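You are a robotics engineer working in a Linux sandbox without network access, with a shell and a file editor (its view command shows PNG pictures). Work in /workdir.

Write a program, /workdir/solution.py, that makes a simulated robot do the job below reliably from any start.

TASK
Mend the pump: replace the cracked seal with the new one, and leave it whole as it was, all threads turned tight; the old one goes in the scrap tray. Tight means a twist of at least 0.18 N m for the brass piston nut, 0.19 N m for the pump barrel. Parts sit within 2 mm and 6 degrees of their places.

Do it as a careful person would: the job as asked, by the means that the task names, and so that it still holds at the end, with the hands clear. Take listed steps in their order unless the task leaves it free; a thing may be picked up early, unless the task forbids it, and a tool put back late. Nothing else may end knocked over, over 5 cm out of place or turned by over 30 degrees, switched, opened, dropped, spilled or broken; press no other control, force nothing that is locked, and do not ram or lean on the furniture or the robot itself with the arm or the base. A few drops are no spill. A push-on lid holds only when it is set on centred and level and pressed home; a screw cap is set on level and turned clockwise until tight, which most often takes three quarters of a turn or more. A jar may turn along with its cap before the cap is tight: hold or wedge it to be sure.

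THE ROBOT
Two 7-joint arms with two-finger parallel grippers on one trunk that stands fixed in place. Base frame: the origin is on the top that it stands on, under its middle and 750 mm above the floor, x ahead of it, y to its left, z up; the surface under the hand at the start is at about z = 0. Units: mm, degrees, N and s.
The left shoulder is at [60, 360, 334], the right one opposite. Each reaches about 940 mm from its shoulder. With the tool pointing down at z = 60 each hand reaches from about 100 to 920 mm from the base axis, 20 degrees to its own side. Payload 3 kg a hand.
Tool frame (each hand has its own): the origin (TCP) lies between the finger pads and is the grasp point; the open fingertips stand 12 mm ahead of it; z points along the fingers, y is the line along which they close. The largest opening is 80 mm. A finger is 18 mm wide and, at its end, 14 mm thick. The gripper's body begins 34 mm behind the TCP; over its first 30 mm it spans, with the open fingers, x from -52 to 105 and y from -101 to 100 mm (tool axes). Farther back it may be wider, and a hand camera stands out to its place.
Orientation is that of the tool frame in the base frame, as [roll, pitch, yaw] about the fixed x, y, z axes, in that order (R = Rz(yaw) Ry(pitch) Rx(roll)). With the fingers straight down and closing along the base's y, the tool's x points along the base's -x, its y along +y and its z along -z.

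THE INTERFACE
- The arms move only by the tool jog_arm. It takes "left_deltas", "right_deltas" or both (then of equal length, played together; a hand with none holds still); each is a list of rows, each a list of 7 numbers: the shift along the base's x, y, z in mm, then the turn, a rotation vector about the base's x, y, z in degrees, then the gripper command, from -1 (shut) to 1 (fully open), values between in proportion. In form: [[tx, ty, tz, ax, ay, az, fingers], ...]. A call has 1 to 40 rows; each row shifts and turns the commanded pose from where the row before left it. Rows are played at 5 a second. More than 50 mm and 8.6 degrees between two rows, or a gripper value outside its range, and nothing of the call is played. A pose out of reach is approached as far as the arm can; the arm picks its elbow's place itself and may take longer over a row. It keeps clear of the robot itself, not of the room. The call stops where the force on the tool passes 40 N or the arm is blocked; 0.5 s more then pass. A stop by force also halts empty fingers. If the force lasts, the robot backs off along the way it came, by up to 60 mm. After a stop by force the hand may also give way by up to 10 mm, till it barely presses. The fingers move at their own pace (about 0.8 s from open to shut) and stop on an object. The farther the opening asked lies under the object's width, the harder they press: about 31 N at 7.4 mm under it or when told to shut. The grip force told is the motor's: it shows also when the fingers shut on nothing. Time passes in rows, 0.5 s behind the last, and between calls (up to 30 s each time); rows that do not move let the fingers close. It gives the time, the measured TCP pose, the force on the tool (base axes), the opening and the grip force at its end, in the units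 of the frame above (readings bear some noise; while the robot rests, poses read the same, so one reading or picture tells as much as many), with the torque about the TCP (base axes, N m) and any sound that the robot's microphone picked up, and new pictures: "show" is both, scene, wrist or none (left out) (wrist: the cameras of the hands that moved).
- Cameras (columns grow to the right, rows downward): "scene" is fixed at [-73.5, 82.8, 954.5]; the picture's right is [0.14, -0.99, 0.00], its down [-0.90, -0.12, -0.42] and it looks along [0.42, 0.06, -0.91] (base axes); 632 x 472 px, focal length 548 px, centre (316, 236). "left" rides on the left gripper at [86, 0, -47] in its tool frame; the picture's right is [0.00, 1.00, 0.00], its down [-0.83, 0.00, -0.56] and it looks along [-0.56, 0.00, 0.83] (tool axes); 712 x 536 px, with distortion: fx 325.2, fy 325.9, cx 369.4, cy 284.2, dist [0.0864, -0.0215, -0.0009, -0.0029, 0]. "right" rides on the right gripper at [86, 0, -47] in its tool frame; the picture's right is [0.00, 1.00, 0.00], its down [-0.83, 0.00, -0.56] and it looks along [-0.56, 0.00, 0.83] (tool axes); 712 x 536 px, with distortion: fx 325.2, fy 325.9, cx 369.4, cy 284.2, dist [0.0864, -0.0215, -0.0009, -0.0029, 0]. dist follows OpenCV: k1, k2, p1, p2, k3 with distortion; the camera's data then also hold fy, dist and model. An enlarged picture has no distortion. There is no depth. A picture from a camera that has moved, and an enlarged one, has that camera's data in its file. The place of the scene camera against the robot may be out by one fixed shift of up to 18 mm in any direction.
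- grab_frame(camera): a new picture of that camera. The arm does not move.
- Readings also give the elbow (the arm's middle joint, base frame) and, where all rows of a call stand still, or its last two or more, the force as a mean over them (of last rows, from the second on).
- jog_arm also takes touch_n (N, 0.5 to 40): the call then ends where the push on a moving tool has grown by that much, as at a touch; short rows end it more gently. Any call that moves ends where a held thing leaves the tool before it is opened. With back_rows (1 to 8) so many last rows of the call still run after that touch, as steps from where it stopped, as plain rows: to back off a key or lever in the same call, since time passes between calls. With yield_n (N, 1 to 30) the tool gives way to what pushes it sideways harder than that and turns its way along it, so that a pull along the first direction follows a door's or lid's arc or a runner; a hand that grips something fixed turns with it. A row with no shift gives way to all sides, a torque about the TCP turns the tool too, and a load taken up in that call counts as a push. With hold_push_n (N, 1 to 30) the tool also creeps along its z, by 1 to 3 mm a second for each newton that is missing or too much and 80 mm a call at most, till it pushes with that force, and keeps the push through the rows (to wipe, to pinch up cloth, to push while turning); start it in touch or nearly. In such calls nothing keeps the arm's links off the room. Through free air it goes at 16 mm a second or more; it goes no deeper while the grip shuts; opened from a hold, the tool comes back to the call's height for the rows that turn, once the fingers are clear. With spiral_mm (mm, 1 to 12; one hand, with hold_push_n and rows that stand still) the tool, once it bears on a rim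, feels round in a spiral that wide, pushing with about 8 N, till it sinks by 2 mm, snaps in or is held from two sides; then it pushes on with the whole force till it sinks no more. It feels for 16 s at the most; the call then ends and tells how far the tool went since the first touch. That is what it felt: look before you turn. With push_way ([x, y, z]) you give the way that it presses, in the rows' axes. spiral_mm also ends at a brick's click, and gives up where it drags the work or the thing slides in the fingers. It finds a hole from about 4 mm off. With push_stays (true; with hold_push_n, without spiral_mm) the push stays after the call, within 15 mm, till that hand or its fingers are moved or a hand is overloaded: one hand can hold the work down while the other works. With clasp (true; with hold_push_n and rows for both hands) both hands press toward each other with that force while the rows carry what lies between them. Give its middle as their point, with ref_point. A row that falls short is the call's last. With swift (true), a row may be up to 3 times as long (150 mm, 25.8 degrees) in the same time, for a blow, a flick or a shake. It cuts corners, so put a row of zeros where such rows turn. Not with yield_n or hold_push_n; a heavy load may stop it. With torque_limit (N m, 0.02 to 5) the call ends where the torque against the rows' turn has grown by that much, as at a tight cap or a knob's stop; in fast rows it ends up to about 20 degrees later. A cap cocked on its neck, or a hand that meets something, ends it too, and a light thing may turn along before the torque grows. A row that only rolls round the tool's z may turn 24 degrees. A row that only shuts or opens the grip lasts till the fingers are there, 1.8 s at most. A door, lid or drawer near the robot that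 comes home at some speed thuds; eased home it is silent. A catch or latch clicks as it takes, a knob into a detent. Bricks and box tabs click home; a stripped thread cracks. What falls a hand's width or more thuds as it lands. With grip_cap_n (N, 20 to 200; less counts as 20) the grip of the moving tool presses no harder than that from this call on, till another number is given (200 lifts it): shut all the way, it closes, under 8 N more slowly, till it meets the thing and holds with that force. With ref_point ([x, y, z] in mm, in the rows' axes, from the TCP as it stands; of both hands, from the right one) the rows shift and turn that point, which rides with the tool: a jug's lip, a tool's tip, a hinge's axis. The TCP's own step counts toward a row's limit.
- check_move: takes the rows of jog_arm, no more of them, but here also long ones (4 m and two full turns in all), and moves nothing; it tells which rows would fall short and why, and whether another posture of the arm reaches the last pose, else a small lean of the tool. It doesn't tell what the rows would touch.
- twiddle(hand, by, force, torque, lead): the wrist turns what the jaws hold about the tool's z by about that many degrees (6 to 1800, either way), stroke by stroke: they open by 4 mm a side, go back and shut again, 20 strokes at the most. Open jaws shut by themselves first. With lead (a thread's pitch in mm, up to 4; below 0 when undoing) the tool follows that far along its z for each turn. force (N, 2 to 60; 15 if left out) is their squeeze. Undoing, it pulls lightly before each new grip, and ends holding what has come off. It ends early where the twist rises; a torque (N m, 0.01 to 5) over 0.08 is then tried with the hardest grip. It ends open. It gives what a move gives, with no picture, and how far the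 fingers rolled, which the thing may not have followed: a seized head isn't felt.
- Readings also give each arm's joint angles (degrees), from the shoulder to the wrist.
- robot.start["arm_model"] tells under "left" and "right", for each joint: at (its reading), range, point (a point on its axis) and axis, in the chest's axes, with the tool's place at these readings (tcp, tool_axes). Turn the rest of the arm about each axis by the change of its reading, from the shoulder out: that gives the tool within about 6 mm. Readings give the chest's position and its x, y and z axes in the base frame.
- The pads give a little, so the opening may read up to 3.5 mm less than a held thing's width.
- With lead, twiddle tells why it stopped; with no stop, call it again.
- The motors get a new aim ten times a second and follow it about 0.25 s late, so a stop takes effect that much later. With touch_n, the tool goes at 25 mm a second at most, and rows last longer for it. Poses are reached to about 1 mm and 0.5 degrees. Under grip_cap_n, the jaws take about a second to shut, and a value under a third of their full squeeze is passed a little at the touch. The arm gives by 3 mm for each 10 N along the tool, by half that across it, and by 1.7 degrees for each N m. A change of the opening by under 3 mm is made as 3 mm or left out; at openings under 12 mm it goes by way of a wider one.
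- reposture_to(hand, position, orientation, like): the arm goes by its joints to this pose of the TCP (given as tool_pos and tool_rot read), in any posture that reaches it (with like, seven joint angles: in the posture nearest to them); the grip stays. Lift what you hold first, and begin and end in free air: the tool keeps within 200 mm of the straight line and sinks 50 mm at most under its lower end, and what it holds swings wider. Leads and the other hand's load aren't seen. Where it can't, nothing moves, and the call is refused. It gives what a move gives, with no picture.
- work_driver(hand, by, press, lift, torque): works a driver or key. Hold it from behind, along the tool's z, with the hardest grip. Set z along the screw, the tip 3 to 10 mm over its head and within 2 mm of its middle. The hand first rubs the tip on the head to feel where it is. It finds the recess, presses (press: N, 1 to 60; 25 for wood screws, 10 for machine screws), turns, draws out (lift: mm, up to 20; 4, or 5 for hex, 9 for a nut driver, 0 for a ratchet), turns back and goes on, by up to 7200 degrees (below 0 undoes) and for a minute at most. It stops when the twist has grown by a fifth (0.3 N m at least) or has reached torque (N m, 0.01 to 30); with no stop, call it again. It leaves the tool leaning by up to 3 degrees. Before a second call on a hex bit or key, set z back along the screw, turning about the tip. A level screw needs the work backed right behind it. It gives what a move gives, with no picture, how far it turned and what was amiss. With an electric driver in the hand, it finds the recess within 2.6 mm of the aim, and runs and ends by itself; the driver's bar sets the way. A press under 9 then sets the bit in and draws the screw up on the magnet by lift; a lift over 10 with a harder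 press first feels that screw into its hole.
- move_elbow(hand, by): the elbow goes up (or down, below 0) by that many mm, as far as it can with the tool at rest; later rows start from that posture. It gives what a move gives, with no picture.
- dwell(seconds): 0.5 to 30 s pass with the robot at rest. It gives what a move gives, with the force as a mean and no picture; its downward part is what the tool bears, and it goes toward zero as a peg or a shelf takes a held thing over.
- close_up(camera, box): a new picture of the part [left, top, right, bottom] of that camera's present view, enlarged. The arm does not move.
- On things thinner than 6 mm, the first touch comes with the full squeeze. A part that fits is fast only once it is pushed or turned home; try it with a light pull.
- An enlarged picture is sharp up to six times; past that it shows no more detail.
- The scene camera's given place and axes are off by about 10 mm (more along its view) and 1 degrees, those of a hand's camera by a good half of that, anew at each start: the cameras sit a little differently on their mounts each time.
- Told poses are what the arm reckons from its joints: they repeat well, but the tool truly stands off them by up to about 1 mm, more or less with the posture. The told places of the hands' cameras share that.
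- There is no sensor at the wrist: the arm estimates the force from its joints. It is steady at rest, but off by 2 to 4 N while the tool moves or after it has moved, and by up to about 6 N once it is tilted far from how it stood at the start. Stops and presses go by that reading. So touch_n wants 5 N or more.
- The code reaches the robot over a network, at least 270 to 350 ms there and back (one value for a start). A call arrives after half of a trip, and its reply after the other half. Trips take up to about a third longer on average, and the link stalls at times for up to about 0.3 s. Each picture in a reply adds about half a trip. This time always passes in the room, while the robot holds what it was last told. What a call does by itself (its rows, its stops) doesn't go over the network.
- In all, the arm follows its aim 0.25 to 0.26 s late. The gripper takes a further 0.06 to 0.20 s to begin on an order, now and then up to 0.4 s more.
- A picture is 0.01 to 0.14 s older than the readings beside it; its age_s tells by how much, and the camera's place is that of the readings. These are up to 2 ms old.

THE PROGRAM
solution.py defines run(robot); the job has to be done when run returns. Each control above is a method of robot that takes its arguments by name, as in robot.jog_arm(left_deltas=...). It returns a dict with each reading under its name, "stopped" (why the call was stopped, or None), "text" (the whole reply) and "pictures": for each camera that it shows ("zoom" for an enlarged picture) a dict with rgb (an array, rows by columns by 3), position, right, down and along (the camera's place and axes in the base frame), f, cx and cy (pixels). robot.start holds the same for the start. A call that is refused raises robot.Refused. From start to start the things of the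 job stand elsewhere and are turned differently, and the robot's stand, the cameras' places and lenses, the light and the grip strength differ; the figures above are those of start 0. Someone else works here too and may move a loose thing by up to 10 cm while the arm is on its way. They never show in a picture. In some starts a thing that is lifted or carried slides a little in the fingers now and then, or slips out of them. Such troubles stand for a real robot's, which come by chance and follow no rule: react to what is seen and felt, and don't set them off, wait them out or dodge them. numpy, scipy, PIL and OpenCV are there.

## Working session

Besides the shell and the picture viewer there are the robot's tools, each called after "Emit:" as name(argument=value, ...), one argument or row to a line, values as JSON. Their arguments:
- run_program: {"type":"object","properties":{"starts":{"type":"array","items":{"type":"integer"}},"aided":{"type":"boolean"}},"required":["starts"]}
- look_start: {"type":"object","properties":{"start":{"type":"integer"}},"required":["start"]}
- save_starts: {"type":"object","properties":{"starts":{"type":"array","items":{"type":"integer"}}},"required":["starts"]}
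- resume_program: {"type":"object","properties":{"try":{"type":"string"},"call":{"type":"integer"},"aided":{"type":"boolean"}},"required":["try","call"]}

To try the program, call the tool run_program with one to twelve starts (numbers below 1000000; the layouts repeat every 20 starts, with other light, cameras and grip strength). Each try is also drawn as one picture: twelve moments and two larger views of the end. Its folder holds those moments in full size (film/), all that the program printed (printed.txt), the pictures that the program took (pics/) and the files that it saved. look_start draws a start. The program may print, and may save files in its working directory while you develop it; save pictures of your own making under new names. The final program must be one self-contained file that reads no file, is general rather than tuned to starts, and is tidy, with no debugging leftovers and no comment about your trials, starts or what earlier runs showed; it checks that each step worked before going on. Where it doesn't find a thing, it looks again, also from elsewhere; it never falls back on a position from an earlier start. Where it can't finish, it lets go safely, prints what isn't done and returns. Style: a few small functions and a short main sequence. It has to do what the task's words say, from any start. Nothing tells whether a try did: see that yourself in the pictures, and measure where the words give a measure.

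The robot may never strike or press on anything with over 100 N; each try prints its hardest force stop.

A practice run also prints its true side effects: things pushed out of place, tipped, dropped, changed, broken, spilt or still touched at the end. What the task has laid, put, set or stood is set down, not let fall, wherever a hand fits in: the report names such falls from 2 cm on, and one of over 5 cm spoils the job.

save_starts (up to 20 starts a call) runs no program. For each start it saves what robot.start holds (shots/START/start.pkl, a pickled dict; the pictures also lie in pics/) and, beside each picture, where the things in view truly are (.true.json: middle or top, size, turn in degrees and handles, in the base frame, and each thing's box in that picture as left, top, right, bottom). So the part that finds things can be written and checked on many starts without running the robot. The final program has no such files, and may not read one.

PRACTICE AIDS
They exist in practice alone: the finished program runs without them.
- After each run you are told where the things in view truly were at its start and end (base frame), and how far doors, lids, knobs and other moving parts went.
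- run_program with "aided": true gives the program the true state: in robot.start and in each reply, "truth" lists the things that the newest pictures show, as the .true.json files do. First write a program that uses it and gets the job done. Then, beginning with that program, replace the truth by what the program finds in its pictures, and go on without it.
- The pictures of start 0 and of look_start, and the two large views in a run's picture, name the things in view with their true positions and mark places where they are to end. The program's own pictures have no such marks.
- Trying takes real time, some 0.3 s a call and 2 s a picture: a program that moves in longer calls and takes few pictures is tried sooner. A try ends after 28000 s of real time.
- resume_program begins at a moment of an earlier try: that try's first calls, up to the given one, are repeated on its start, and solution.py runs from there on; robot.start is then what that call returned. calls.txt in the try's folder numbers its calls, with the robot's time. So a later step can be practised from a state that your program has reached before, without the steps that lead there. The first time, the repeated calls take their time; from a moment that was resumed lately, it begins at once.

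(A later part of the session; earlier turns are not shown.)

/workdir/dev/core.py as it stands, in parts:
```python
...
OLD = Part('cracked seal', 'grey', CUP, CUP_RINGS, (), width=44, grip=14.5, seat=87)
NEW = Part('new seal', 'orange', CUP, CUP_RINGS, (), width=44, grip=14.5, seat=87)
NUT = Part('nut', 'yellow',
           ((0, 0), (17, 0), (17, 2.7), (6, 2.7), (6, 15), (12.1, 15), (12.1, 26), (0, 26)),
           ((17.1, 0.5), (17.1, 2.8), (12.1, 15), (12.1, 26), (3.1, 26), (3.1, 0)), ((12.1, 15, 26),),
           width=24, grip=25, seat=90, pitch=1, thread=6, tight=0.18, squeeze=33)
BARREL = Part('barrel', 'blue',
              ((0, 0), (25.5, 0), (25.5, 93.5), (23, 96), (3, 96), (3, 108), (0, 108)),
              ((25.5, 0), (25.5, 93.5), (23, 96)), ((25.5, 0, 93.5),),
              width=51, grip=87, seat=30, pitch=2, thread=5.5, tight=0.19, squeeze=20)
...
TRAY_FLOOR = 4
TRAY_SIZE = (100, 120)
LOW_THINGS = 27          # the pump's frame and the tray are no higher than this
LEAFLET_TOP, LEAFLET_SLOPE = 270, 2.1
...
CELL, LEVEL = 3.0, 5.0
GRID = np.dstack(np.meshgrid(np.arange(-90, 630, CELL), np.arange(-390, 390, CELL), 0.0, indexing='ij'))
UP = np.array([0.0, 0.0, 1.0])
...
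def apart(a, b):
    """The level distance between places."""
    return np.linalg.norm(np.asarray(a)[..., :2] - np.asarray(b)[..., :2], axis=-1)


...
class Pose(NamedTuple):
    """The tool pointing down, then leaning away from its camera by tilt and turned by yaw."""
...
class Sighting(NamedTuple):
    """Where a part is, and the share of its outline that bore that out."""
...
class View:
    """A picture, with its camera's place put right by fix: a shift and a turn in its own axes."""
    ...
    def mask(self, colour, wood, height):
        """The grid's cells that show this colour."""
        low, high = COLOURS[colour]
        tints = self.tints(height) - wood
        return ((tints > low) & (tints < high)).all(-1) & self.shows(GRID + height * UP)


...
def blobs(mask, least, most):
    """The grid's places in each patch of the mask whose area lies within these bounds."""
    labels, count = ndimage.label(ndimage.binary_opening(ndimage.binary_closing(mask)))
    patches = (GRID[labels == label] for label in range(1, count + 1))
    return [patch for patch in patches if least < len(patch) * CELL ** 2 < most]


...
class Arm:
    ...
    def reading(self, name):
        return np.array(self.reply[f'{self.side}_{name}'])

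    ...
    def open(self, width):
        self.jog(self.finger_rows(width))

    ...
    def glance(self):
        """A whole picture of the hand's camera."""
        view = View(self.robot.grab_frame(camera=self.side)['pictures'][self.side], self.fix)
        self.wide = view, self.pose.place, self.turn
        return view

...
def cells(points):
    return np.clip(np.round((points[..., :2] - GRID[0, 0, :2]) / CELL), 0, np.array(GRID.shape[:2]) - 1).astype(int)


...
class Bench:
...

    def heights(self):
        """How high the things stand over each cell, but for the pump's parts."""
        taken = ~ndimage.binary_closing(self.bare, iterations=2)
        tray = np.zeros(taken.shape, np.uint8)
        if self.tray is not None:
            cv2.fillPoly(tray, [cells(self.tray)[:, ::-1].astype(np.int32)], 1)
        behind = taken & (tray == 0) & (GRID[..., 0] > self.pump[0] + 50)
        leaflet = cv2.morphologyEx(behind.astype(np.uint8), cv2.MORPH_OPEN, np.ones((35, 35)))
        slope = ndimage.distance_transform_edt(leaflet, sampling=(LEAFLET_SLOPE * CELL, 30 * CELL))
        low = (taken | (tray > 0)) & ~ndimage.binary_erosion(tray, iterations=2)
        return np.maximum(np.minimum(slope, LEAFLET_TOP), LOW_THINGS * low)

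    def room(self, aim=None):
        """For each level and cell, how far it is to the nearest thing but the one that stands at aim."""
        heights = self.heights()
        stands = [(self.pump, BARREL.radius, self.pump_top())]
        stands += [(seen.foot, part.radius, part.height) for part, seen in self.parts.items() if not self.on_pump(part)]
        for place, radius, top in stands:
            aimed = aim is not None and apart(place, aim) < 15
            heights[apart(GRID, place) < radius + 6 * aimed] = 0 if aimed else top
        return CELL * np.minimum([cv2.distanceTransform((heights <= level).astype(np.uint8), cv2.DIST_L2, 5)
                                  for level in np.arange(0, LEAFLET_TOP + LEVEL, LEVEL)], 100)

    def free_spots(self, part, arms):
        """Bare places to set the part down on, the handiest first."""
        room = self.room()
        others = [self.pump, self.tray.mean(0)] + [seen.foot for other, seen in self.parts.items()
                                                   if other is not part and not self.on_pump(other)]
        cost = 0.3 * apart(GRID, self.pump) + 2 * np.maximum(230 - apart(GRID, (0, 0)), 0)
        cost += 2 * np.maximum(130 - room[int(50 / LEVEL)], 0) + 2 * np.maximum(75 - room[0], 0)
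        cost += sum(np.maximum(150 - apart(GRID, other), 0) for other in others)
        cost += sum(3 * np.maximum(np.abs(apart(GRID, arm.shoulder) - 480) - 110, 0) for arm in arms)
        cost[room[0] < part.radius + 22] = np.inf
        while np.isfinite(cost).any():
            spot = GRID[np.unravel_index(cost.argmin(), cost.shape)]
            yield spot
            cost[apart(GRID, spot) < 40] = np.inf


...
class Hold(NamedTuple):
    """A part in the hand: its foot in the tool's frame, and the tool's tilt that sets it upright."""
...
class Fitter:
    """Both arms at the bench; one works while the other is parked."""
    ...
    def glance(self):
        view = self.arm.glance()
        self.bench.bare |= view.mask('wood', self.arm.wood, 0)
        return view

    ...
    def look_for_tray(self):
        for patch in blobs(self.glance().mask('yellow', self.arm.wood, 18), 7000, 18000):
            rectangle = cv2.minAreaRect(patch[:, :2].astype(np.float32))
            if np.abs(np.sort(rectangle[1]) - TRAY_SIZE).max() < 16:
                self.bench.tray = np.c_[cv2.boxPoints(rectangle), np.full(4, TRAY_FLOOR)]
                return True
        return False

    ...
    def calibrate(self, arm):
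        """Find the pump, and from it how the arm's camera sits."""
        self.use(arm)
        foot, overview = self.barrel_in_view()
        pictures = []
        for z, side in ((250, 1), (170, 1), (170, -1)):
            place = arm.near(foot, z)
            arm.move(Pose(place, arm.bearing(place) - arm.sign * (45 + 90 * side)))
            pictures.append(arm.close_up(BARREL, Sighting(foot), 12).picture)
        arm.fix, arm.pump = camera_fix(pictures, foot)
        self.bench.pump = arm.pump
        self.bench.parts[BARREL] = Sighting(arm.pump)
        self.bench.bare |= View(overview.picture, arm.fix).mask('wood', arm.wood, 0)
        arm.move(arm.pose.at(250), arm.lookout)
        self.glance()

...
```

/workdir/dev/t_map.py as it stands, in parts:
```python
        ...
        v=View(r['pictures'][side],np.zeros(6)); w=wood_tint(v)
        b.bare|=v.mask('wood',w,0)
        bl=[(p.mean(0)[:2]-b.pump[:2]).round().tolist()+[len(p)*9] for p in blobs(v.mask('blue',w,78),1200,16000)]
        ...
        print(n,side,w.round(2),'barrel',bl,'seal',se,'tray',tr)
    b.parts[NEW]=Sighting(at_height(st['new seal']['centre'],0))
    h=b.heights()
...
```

View /workdir/tmp/a.png

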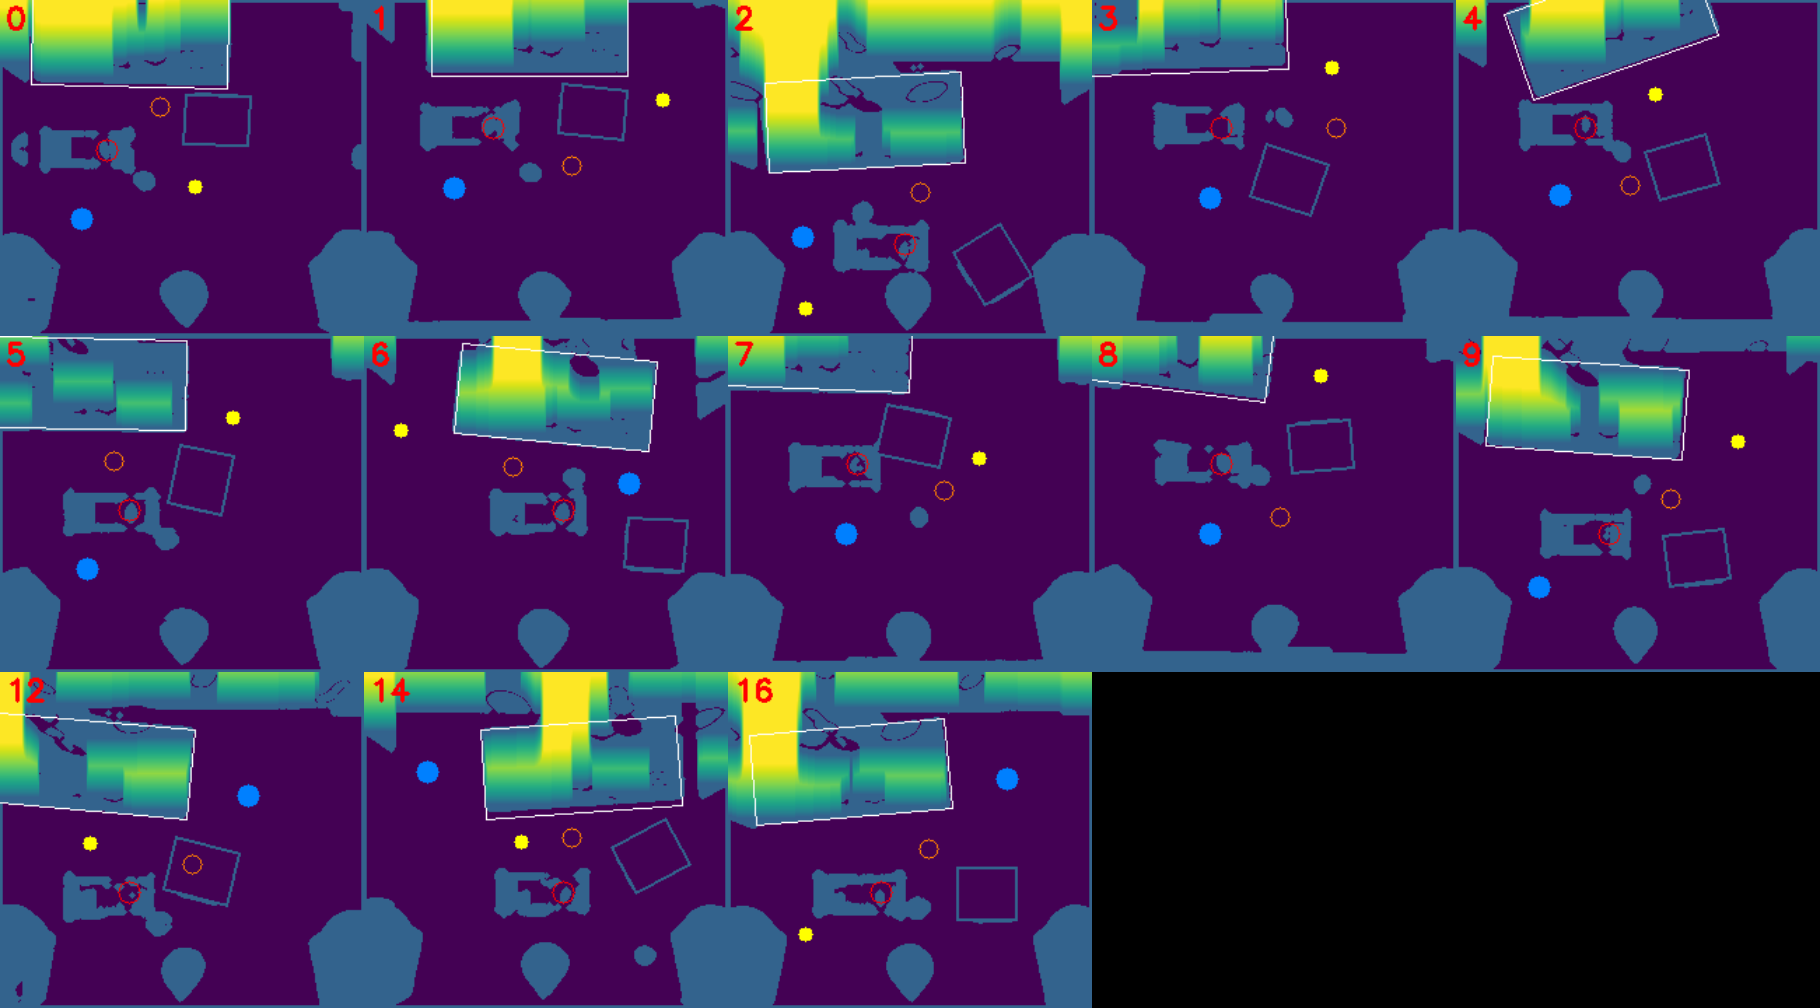

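```bash
cd /workdir; python3 - <<'E'
s=open('dev/core.py').read()
a=s.index("    def heights(self):"); b=s.index("    def room(self, aim=None):")
s=s[:a]+'''    def note(self, view, wood):
        """Take in where this view shows bare wood."""
        self.bare |= ndimage.binary_opening(ndimage.binary_closing(view.mask('wood', wood, 0)), iterations=2)

    def under_tray(self):
        cover = np.zeros(self.bare.shape, np.uint8)
        if self.tray is not None:
            cv2.fillPoly(cover, [cells(self.tray)[:, ::-1].astype(np.int32)], 1)
        return cover > 0

    def heights(self):
        """How high the things stand over each cell, but for the pump's parts.

        What is wide and stands behind the pump is the leaflet, which leans back.
        """
        tray = self.under_tray()
        behind = ~self.bare & ~tray & (GRID[..., 0] > self.pump[0] + 50)
        leaflet = np.logical_or.accumulate(ndimage.binary_opening(behind, np.ones((25, 25))))
        low = (~self.bare | tray) & ~ndimage.binary_erosion(tray, iterations=2)
        return np.clip(LEAFLET_SLOPE * CELL * leaflet.cumsum(0), LOW_THINGS * low, LEAFLET_TOP)

'''+s[b:]
a=s.index("        others = [self.pump, self.tray.mean(0)]"); b=s.index("        while np.isfinite(cost).any():")
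s=s[:a]+'''        others = [self.tray.mean(0)] + [seen.foot for other, seen in self.parts.items() if other is not part]
        wanted = [(room[0], part.radius + 35), (room[int(50 / LEVEL)], 110), (apart(GRID, (0, 0)), 210)]
        wanted += [(apart(GRID, other), 70 + 0.7 * part.height) for other in others]
        wanted += [(-np.abs(apart(GRID, arm.shoulder) - 500), -140) for arm in arms]
        cost = 0.5 * apart(GRID, self.pump) + 2 * sum(np.maximum(least - value, 0) for value, least in wanted)
        cost[(room[0] < part.radius + 18) | self.under_tray()] = np.inf
'''+s[b:]
s=s.replace("self.bench.bare |= view.mask('wood', self.arm.wood, 0)","self.bench.note(view, self.arm.wood)")
s=s.replace("self.bench.bare |= View(overview.picture, arm.fix).mask('wood', arm.wood, 0)","self.bench.note(View(overview.picture, arm.fix), arm.wood)")
s=s.replace("""        for patch in blobs(self.glance().mask('yellow', self.arm.wood, 18), 7000, 18000):
            rectangle = cv2.minAreaRect(patch[:, :2].astype(np.float32))
            if np.abs(np.sort(rectangle[1]) - TRAY_SIZE).max() < 16:
                self.bench.tray = np.c_[cv2.boxPoints(rectangle), np.full(4, TRAY_FLOOR)]
""","""        for patch in blobs(self.glance().mask('yellow', self.arm.wood, 13), 7000, 20000):
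            middle, sides, angle = cv2.minAreaRect(patch[:, :2].astype(np.float32))
            if np.abs(np.sort(sides) - TRAY_SIZE - 12).max() < 22:
                sides = TRAY_SIZE if sides[0] < sides[1] else TRAY_SIZE[::-1]
                self.bench.tray = np.c_[cv2.boxPoints((middle, sides, angle)), np.full(4, TRAY_FLOOR)]
""")
open('dev/core.py','w').write(s)
E
sed -i "s/b.bare|=v.mask('wood',w,0)/b.note(v,w)/; s/    b.parts\[NEW\]=/    b.parts[OLD]=Sighting(at_height(b.pump,87)); b.parts[NEW]=/" dev/t_map.py; python3 dev/t_map.py >/dev/null
```

```text
(no output)
```

View /workdir/tmp/a.png

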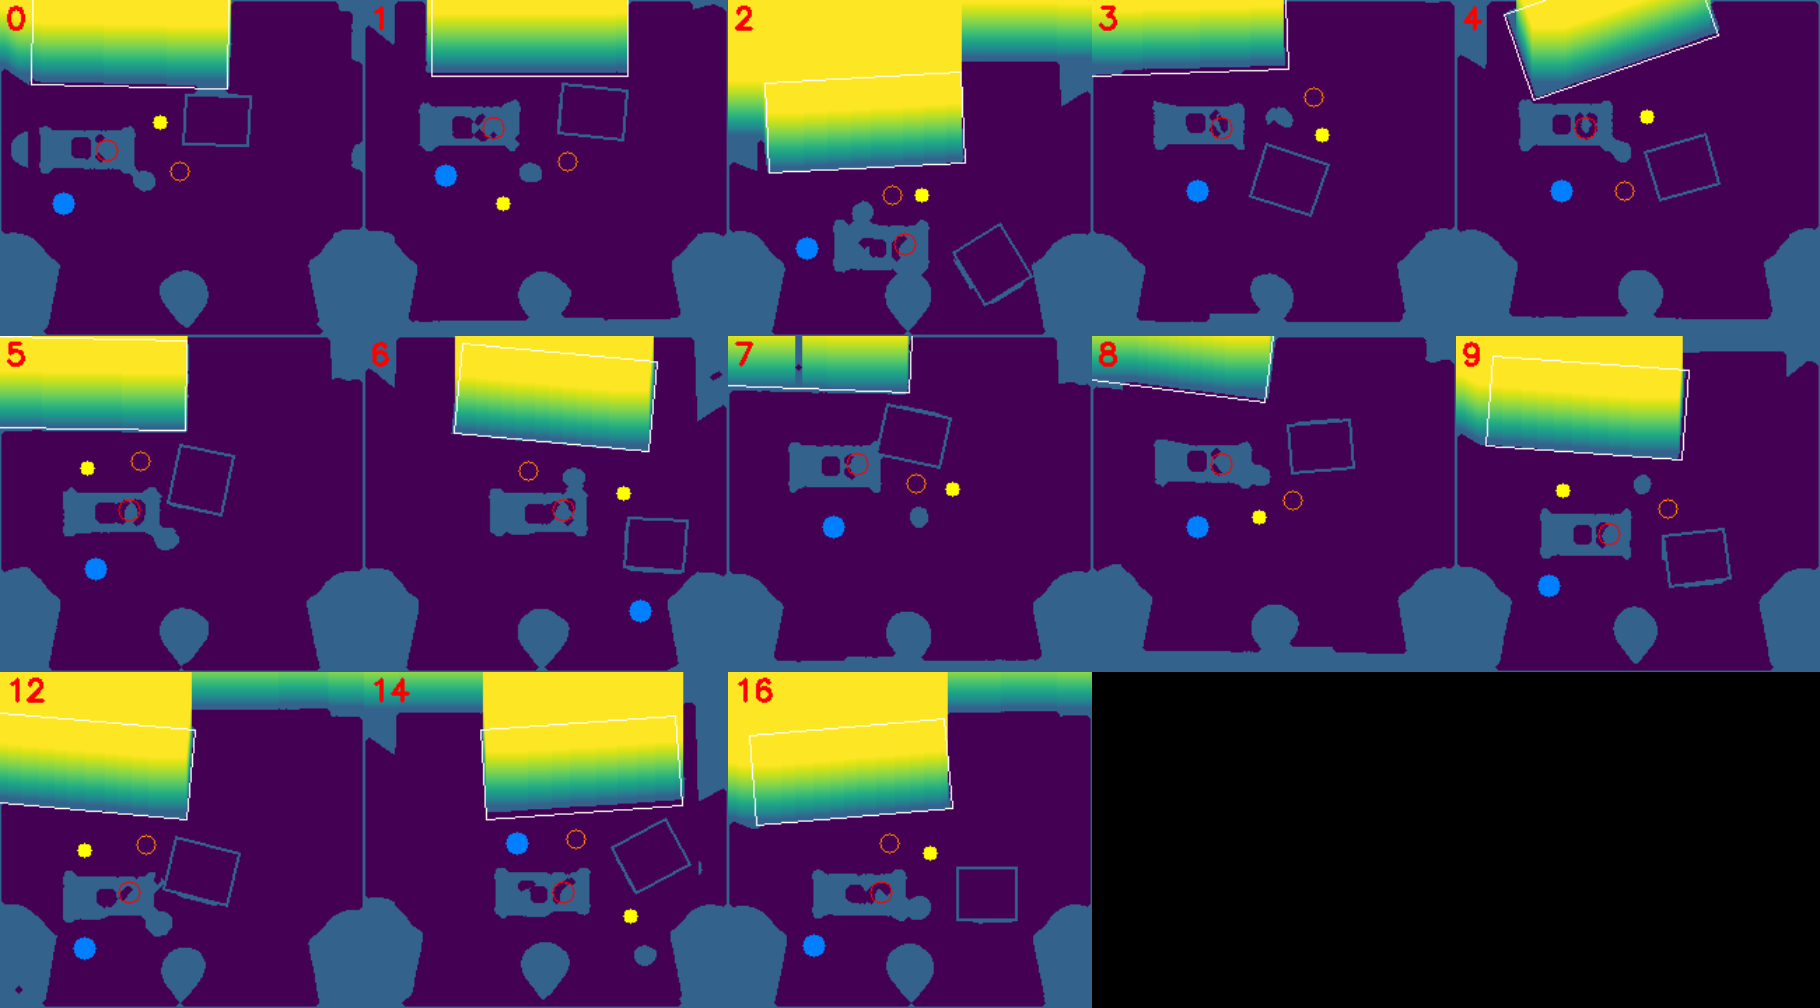

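```bash
cd /workdir; cat > dev/debug.py <<'E'


# ================================================================ development wrapper
import pickle as _pk, time as _time, functools as _ft, traceback as _tb
np.set_printoptions(suppress=True, precision=1, linewidth=200)
_NAMES = {'cracked seal': 'cracked seal', 'new seal': 'new seal', 'nut': 'brass piston nut', 'barrel': 'pump barrel'}
_S = dict(calls=0, clock=0, last=None, checks=0, looks=[], depth=0)
_log = open('log.txt', 'w')
def _say(*a): print('%6.1f #%d' % (_S['clock'], _S['calls']), ' ' * _S['depth'], *a, file=_log, flush=True)
class _Robot:
    def __init__(s, r): s._r, s.start, s.Refused = r, r.start, r.Refused
    def __getattr__(s, name):
        f = getattr(s._r, name)
        def g(**kw):
            r = f(**kw); _S['calls'] += 1; _S['clock'] = r.get('clock', _S['clock']); _S['last'] = r
            if name == 'check_move':
                _S['checks'] += 1
                if 'every row' not in r['text']: _say('   check:', r['text'][:110].replace('\n', ' '))
            else:
                extra = ' | '.join(l for l in r['text'].split('\n') if not l.startswith(('clock', 'left_', 'right_', 'chest', 'left joints', 'right joints')))
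                if name == 'jog_arm' and extra: _say('   >>', extra[:260])
            return r
        return g
def _short(v):
    if isinstance(v, Part): return v.name
    if isinstance(v, Hold): return 'Hold(%s %s %.1f)' % (v.part.name, v.foot, v.tilt)
    if isinstance(v, Pose): return 'Pose(%s %.0f %.0f)' % (v.place, v.yaw, v.tilt)
    if isinstance(v, Sighting): return 'Seen(%s axis %s q%.2f)' % (v.foot, np.round(v.lean.apply(UP), 2).tolist(), v.quality)
    if isinstance(v, Arm): return v.side
    if isinstance(v, (list, tuple)): return '(' + ' '.join(_short(x) for x in v) + ')'
    if isinstance(v, (float, np.floating)): return '%.2f' % v
    if isinstance(v, View): return 'view'
    return str(v)
def _wrap(cls, name, before=True):
    if not hasattr(cls, name): return
    f = getattr(cls, name)
    @_ft.wraps(f)
    def g(self, *a, **k):
        if before: _say(name, _short(a))
        _S['depth'] += 1
        try: r = f(self, *a, **k)
        finally: _S['depth'] -= 1
        arm = self.arm if cls is Fitter else self
        if r is not None or not before:
            _say(name, '' if before else _short(a), '->', _short(r), '| at', _short(arm.pose), 'w', arm.reading('width'), arm.reading('finger_force'), 'q', arm.reading('joint angles').round().astype(int))
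        return r
    setattr(cls, name, g)
for _n in 'calibrate locate locate_tray reach_round lift carry lower let_go set_down take bring_nearer recover take_stand unscrew screw_on free_spot stand_up turn_over'.split(): _wrap(Fitter, _n)
for _n in 'stance stroke twist gap look_for_tray lower_on check_hold'.split(): _wrap(Fitter, _n, False)
_fit = fit
def fit(view, part, guess, reach, may_lean=False):
    seen = _fit(view, part, guess, reach, may_lean)
    t = [t for t in (_S['last'] or {}).get('truth', []) if t['name'] == _NAMES[part.name]]
    err = '' if not t else 'err %s tilt %s yaw %s' % (seen.foot + seen.lean.apply(part.height / 2 * UP) - t[0]['centre'], t[0]['tilt'], t[0]['yaw'])
    _say('  fit', part.name, 'guess', guess.foot, _short(seen), err)
    if not _S['looks'] or _S['looks'][-1]['call'] != _S['calls']:
        _S['looks'].append(dict(call=_S['calls'], part=part.name, lens={k: v for k, v in view.picture.items() if k != 'rgb'}, jpg=cv2.imencode('.jpg', view.picture['rgb'], [1, 97])[1], origin=view.origin, axes=view.axes, guess=tuple(guess), reach=reach, seen=tuple(seen), truth=t))
    return seen
_PARTS = {p.name: p for p in (OLD, NEW, NUT, BARREL)}
def _dump(f):
    b = f.bench
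    return dict(bare=b.bare, pump=b.pump, tray=b.tray, parts={p.name: tuple(s) for p, s in b.parts.items()}, arm=f.arm and f.arm.side, main=f.main and f.main.side,
                arms=[dict(fix=a.fix, wood=a.wood, pump=getattr(a, 'pump', None), fingers=a.fingers, wide=a.wide and (a.wide[0].picture, *a.wide[1:])) for a in f.arms])
def _load(f, d):
    b = f.bench; b.bare, b.pump, b.tray = d['bare'], d['pump'], d['tray']
    b.parts = {_PARTS[n]: Sighting(*s) for n, s in d['parts'].items()}
    for a, x in zip(f.arms, d['arms']):
        a.__dict__.update(x); a.wide = (View(x['wide'][0], a.fix), *x['wide'][1:])
        if a.side == d['arm']: f.arm = a
        if a.side == d['main']: f.main = a
_attempt = Fitter.attempt
def _attempt2(self, step, *parts):
    n = _S['step'] = _S.get('step', -1) + 1
    if RESUME and n < RESUME[1]: return
    if RESUME and n == RESUME[1]: _load(self, _pk.load(open('/workdir/runs/%s/state%d.pkl' % RESUME, 'rb')))
    _say('==== STEP', n, step.__name__, _short(parts))
    _pk.dump(_dump(self), open('state%d.pkl' % n, 'wb'))
    if HOOK: HOOK(self, n)
    r = _attempt(self, step, *parts)
    if n == 0: _say('fix', [(a.fix, a.pump) for a in self.arms], 'main', self.main.side)
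    return r
Fitter.attempt = _attempt2
_print = print
def print(*a, **k):
    if 'file' not in k:
        _say('PRINT', *a)
        if str(a[0]).startswith('Done'): return
    _print(*a, **k)
_run = run
def run(robot):
    try: _run(_Robot(robot))
    except Exception: _print(_tb.format_exc()[-1500:]); _say(_tb.format_exc())
    _print('clock %.0f, calls %d, checks %d, step %d' % (_S['clock'], _S['calls'], _S['checks'], _S['step']))
    _pk.dump(_S['looks'], open('looks.pkl', 'wb'))
RESUME = HOOK = None
E
cat > dev/build.py <<'E'
import sys
s = open('/workdir/dev/core.py').read()
if sys.argv[1:] != ['final']:
    s += open('/workdir/dev/debug.py').read() + '\n'.join(open(a).read() if a.endswith('.py') else a for a in sys.argv[1:]) + '\n'
open('/workdir/solution.py', 'w').write(s)
E
python3 dev/build.py; (cd tmp; python3 -c "
import sys; sys.path.insert(0,'/workdir'); import solution"); python3 -m pyflakes dev/core.py 2>&1 | head
```

```text
python3.13: No module named pyflakes
```

Emit:
run_program(
  starts=[1,3,2,14],
  aided=true,
)

```text
start 1: the program ran to its end; ended at 618 s after 429 calls; force stops 0; side effects: none; picture: runs/014_start1/film.png
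truly, at the start (base frame, mm): new seal middle [257.0, 28.0, 7.0], turned -112.0 degrees; pump barrel middle [355.0, 110.0, 84.0], turned -90.0 degrees; scrap tray top [380.0, -99.0, 4.0], turned -96.0 degrees; pump leaflet middle [563.0, 35.0, 133.0], turned -90.0 degrees; scrap tray middle [380.0, -99.0, 13.0], turned -96.0 degrees
truly, at the end (base frame, mm): new seal middle [355.0, 109.0, 94.0], turned -130.0 degrees; brass piston nut middle [355.0, 110.0, 103.0], turned -141.0 degrees; pump barrel middle [247.0, 207.0, 54.0], turned 146.0 degrees; cracked seal middle [379.0, -102.0, 11.0], turned -93.0 degrees; scrap tray top [380.0, -99.0, 4.0], turned -96.0 degrees; red thumb lever middle [340.0, -422.0, 8.0], turned -76.0 degrees; cream gear wheel middle [425.0, -485.0, 5.0], turned -90.0 degrees; bell leaflet middle [639.0, -620.0, 133.0], turned -90.0 degrees
Once more: the nut is not on its thread
Once more: the nut is not on its thread
Once more: the nut is not on its thread
Once more: the nut is not on its thread
Once more: the nut is not on its thread
Once more: the nut is not on its thread
Gave up: it failed time and again. Not done: tighten the nut; put on the barrel; tighten the barrel
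clock 618, calls 429, checks 193, step 7

start 3: the program ran to its end; ended at 315 s after 159 calls; force stops 0; side effects: none; picture: runs/014_start3/film.png
truly, at the start (base frame, mm): new seal middle [374.0, -23.0, 7.0], turned -109.0 degrees; pump barrel middle [355.0, 110.0, 84.0], turned -90.0 degrees; scrap tray top [246.0, -42.0, 4.0], turned -109.0 degrees; pump leaflet middle [571.0, 182.0, 133.0], turned -88.0 degrees
truly, at the end (base frame, mm): new seal middle [374.0, -23.0, 7.0], turned -109.0 degrees; pump barrel middle [355.0, 110.0, 84.0], turned -90.0 degrees; scrap tray top [246.0, -42.0, 4.0], turned -109.0 degrees; cream gear wheel middle [425.0, -485.0, 5.0], turned -90.0 degrees; red thumb lever middle [340.0, -422.0, 8.0], turned -76.0 degrees; bell leaflet middle [639.0, -620.0, 133.0], turned -90.0 degrees
Once more: the barrel was not seen well
Once more: the barrel was not seen well
Once more: the barrel was not seen well
Once more: the barrel was not seen well
Once more: the barrel was not seen well
Once more: the barrel was not seen well
Gave up: it failed time and again. Not done: find the pump, the tray and the new seal; take off the barrel; take off the nut; lay the cracked seal in the tray; put on the new seal; put on the nut; tighten the nut; put on the barrel; tighten the barrel
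clock 315, calls 159, checks 0, step 1

start 2: the program ran to its end; ended at 482 s after 468 calls; force stops 0; side effects: none; picture: runs/014_start2/film.png
truly, at the start (base frame, mm): new seal middle [175.0, 97.0, 7.0], turned -91.0 degrees; pump barrel middle [105.0, 10.0, 84.0], turned -90.0 degrees; scrap tray top [65.0, -180.0, 4.0], turned -149.0 degrees; pump leaflet middle [367.0, 96.0, 133.0], turned -87.0 degrees
truly, at the end (base frame, mm): new seal middle [175.0, 97.0, 7.0], turned -91.0 degrees; brass piston nut middle [210.0, -26.0, 13.0], turned 161.0 degrees; pump barrel middle [177.0, 216.0, 54.0], turned -15.0 degrees; cracked seal middle [183.0, -103.0, 7.0], turned 145.0 degrees; scrap tray top [65.0, -180.0, 4.0], turned -149.0 degrees; bell leaflet middle [389.0, -720.0, 133.0], turned -90.0 degrees; cream gear wheel middle [175.0, -585.0, 5.0], turned -90.0 degrees
Once more: the nut is not held as it was
Once more: the nut is not held as it was
Once more: the nut is not held as it was
Once more: the cracked seal's place is out of reach
Once more: the cracked seal's place is out of reach
Once more: the cracked seal's place is out of reach
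Once more: the cracked seal's place is out of reach
Once more: the cracked seal's place is out of reach
Once more: the cracked seal's place is out of reach
Gave up: it failed time and again. Not done: lay the cracked seal in the tray; put on the new seal; put on the nut; tighten the nut; put on the barrel; tighten the barrel
clock 482, calls 468, checks 297, step 4

start 14: the program ran to its end; ended at 1016 s after 874 calls; force stops 3, the hardest at 45 N; side effects: none; picture: runs/014_start14/film.png
truly, at the start (base frame, mm): new seal middle [21.0, -213.0, 7.0], turned 24.0 degrees; pump barrel middle [155.0, -40.0, 84.0], turned -90.0 degrees; scrap tray top [225.0, -224.0, 4.0], turned -62.0 degrees; pump leaflet middle [425.0, -76.0, 133.0], turned -86.0 degrees; bell leaflet middle [439.0, -770.0, 133.0], turned -90.0 degrees
truly, at the end (base frame, mm): new seal middle [156.0, -40.0, 94.0], turned -171.0 degrees; brass piston nut middle [155.0, -40.0, 105.0], turned 171.0 degrees; pump barrel middle [260.0, 60.0, 54.0], turned 52.0 degrees; cracked seal middle [225.0, -228.0, 11.0], turned -155.0 degrees; scrap tray top [225.0, -224.0, 4.0], turned -62.0 degrees; bell leaflet middle [439.0, -770.0, 133.0], turned -90.0 degrees; cream gear wheel middle [225.0, -635.0, 5.0], turned -90.0 degrees; red thumb lever middle [140.0, -572.0, 8.0], turned -76.0 degrees
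Once more: stopped in row 24 (left hand): the force on the tool passed its limit at 45 N (the readings are from after the stop); the commanded pose is now the measured one
Once more: stopped in row 24 (left hand): the force on the tool passed its limit at 45 N (the readings are from after the stop); the commanded pose is now the measured one
Once more: stopped in row 22 (left hand): the force on the tool passed its limit at 42 N (the readings are from after the stop); the commanded pose is now the measured one
Once more: the left arm fell short
Once more: the nut is not where it was
Once more: the nut is not on its thread
Once more: the nut is not on its thread
Once more: the nut is not on its thread
Once more: the nut is not on its thread
Once more: the nut is not on its thread
Once more: the nut is not on its thread
Gave up: it failed time and again. Not done: tighten the nut; put on the barrel; tighten the barrel
clock 1016, calls 874, checks 542, step 7
```

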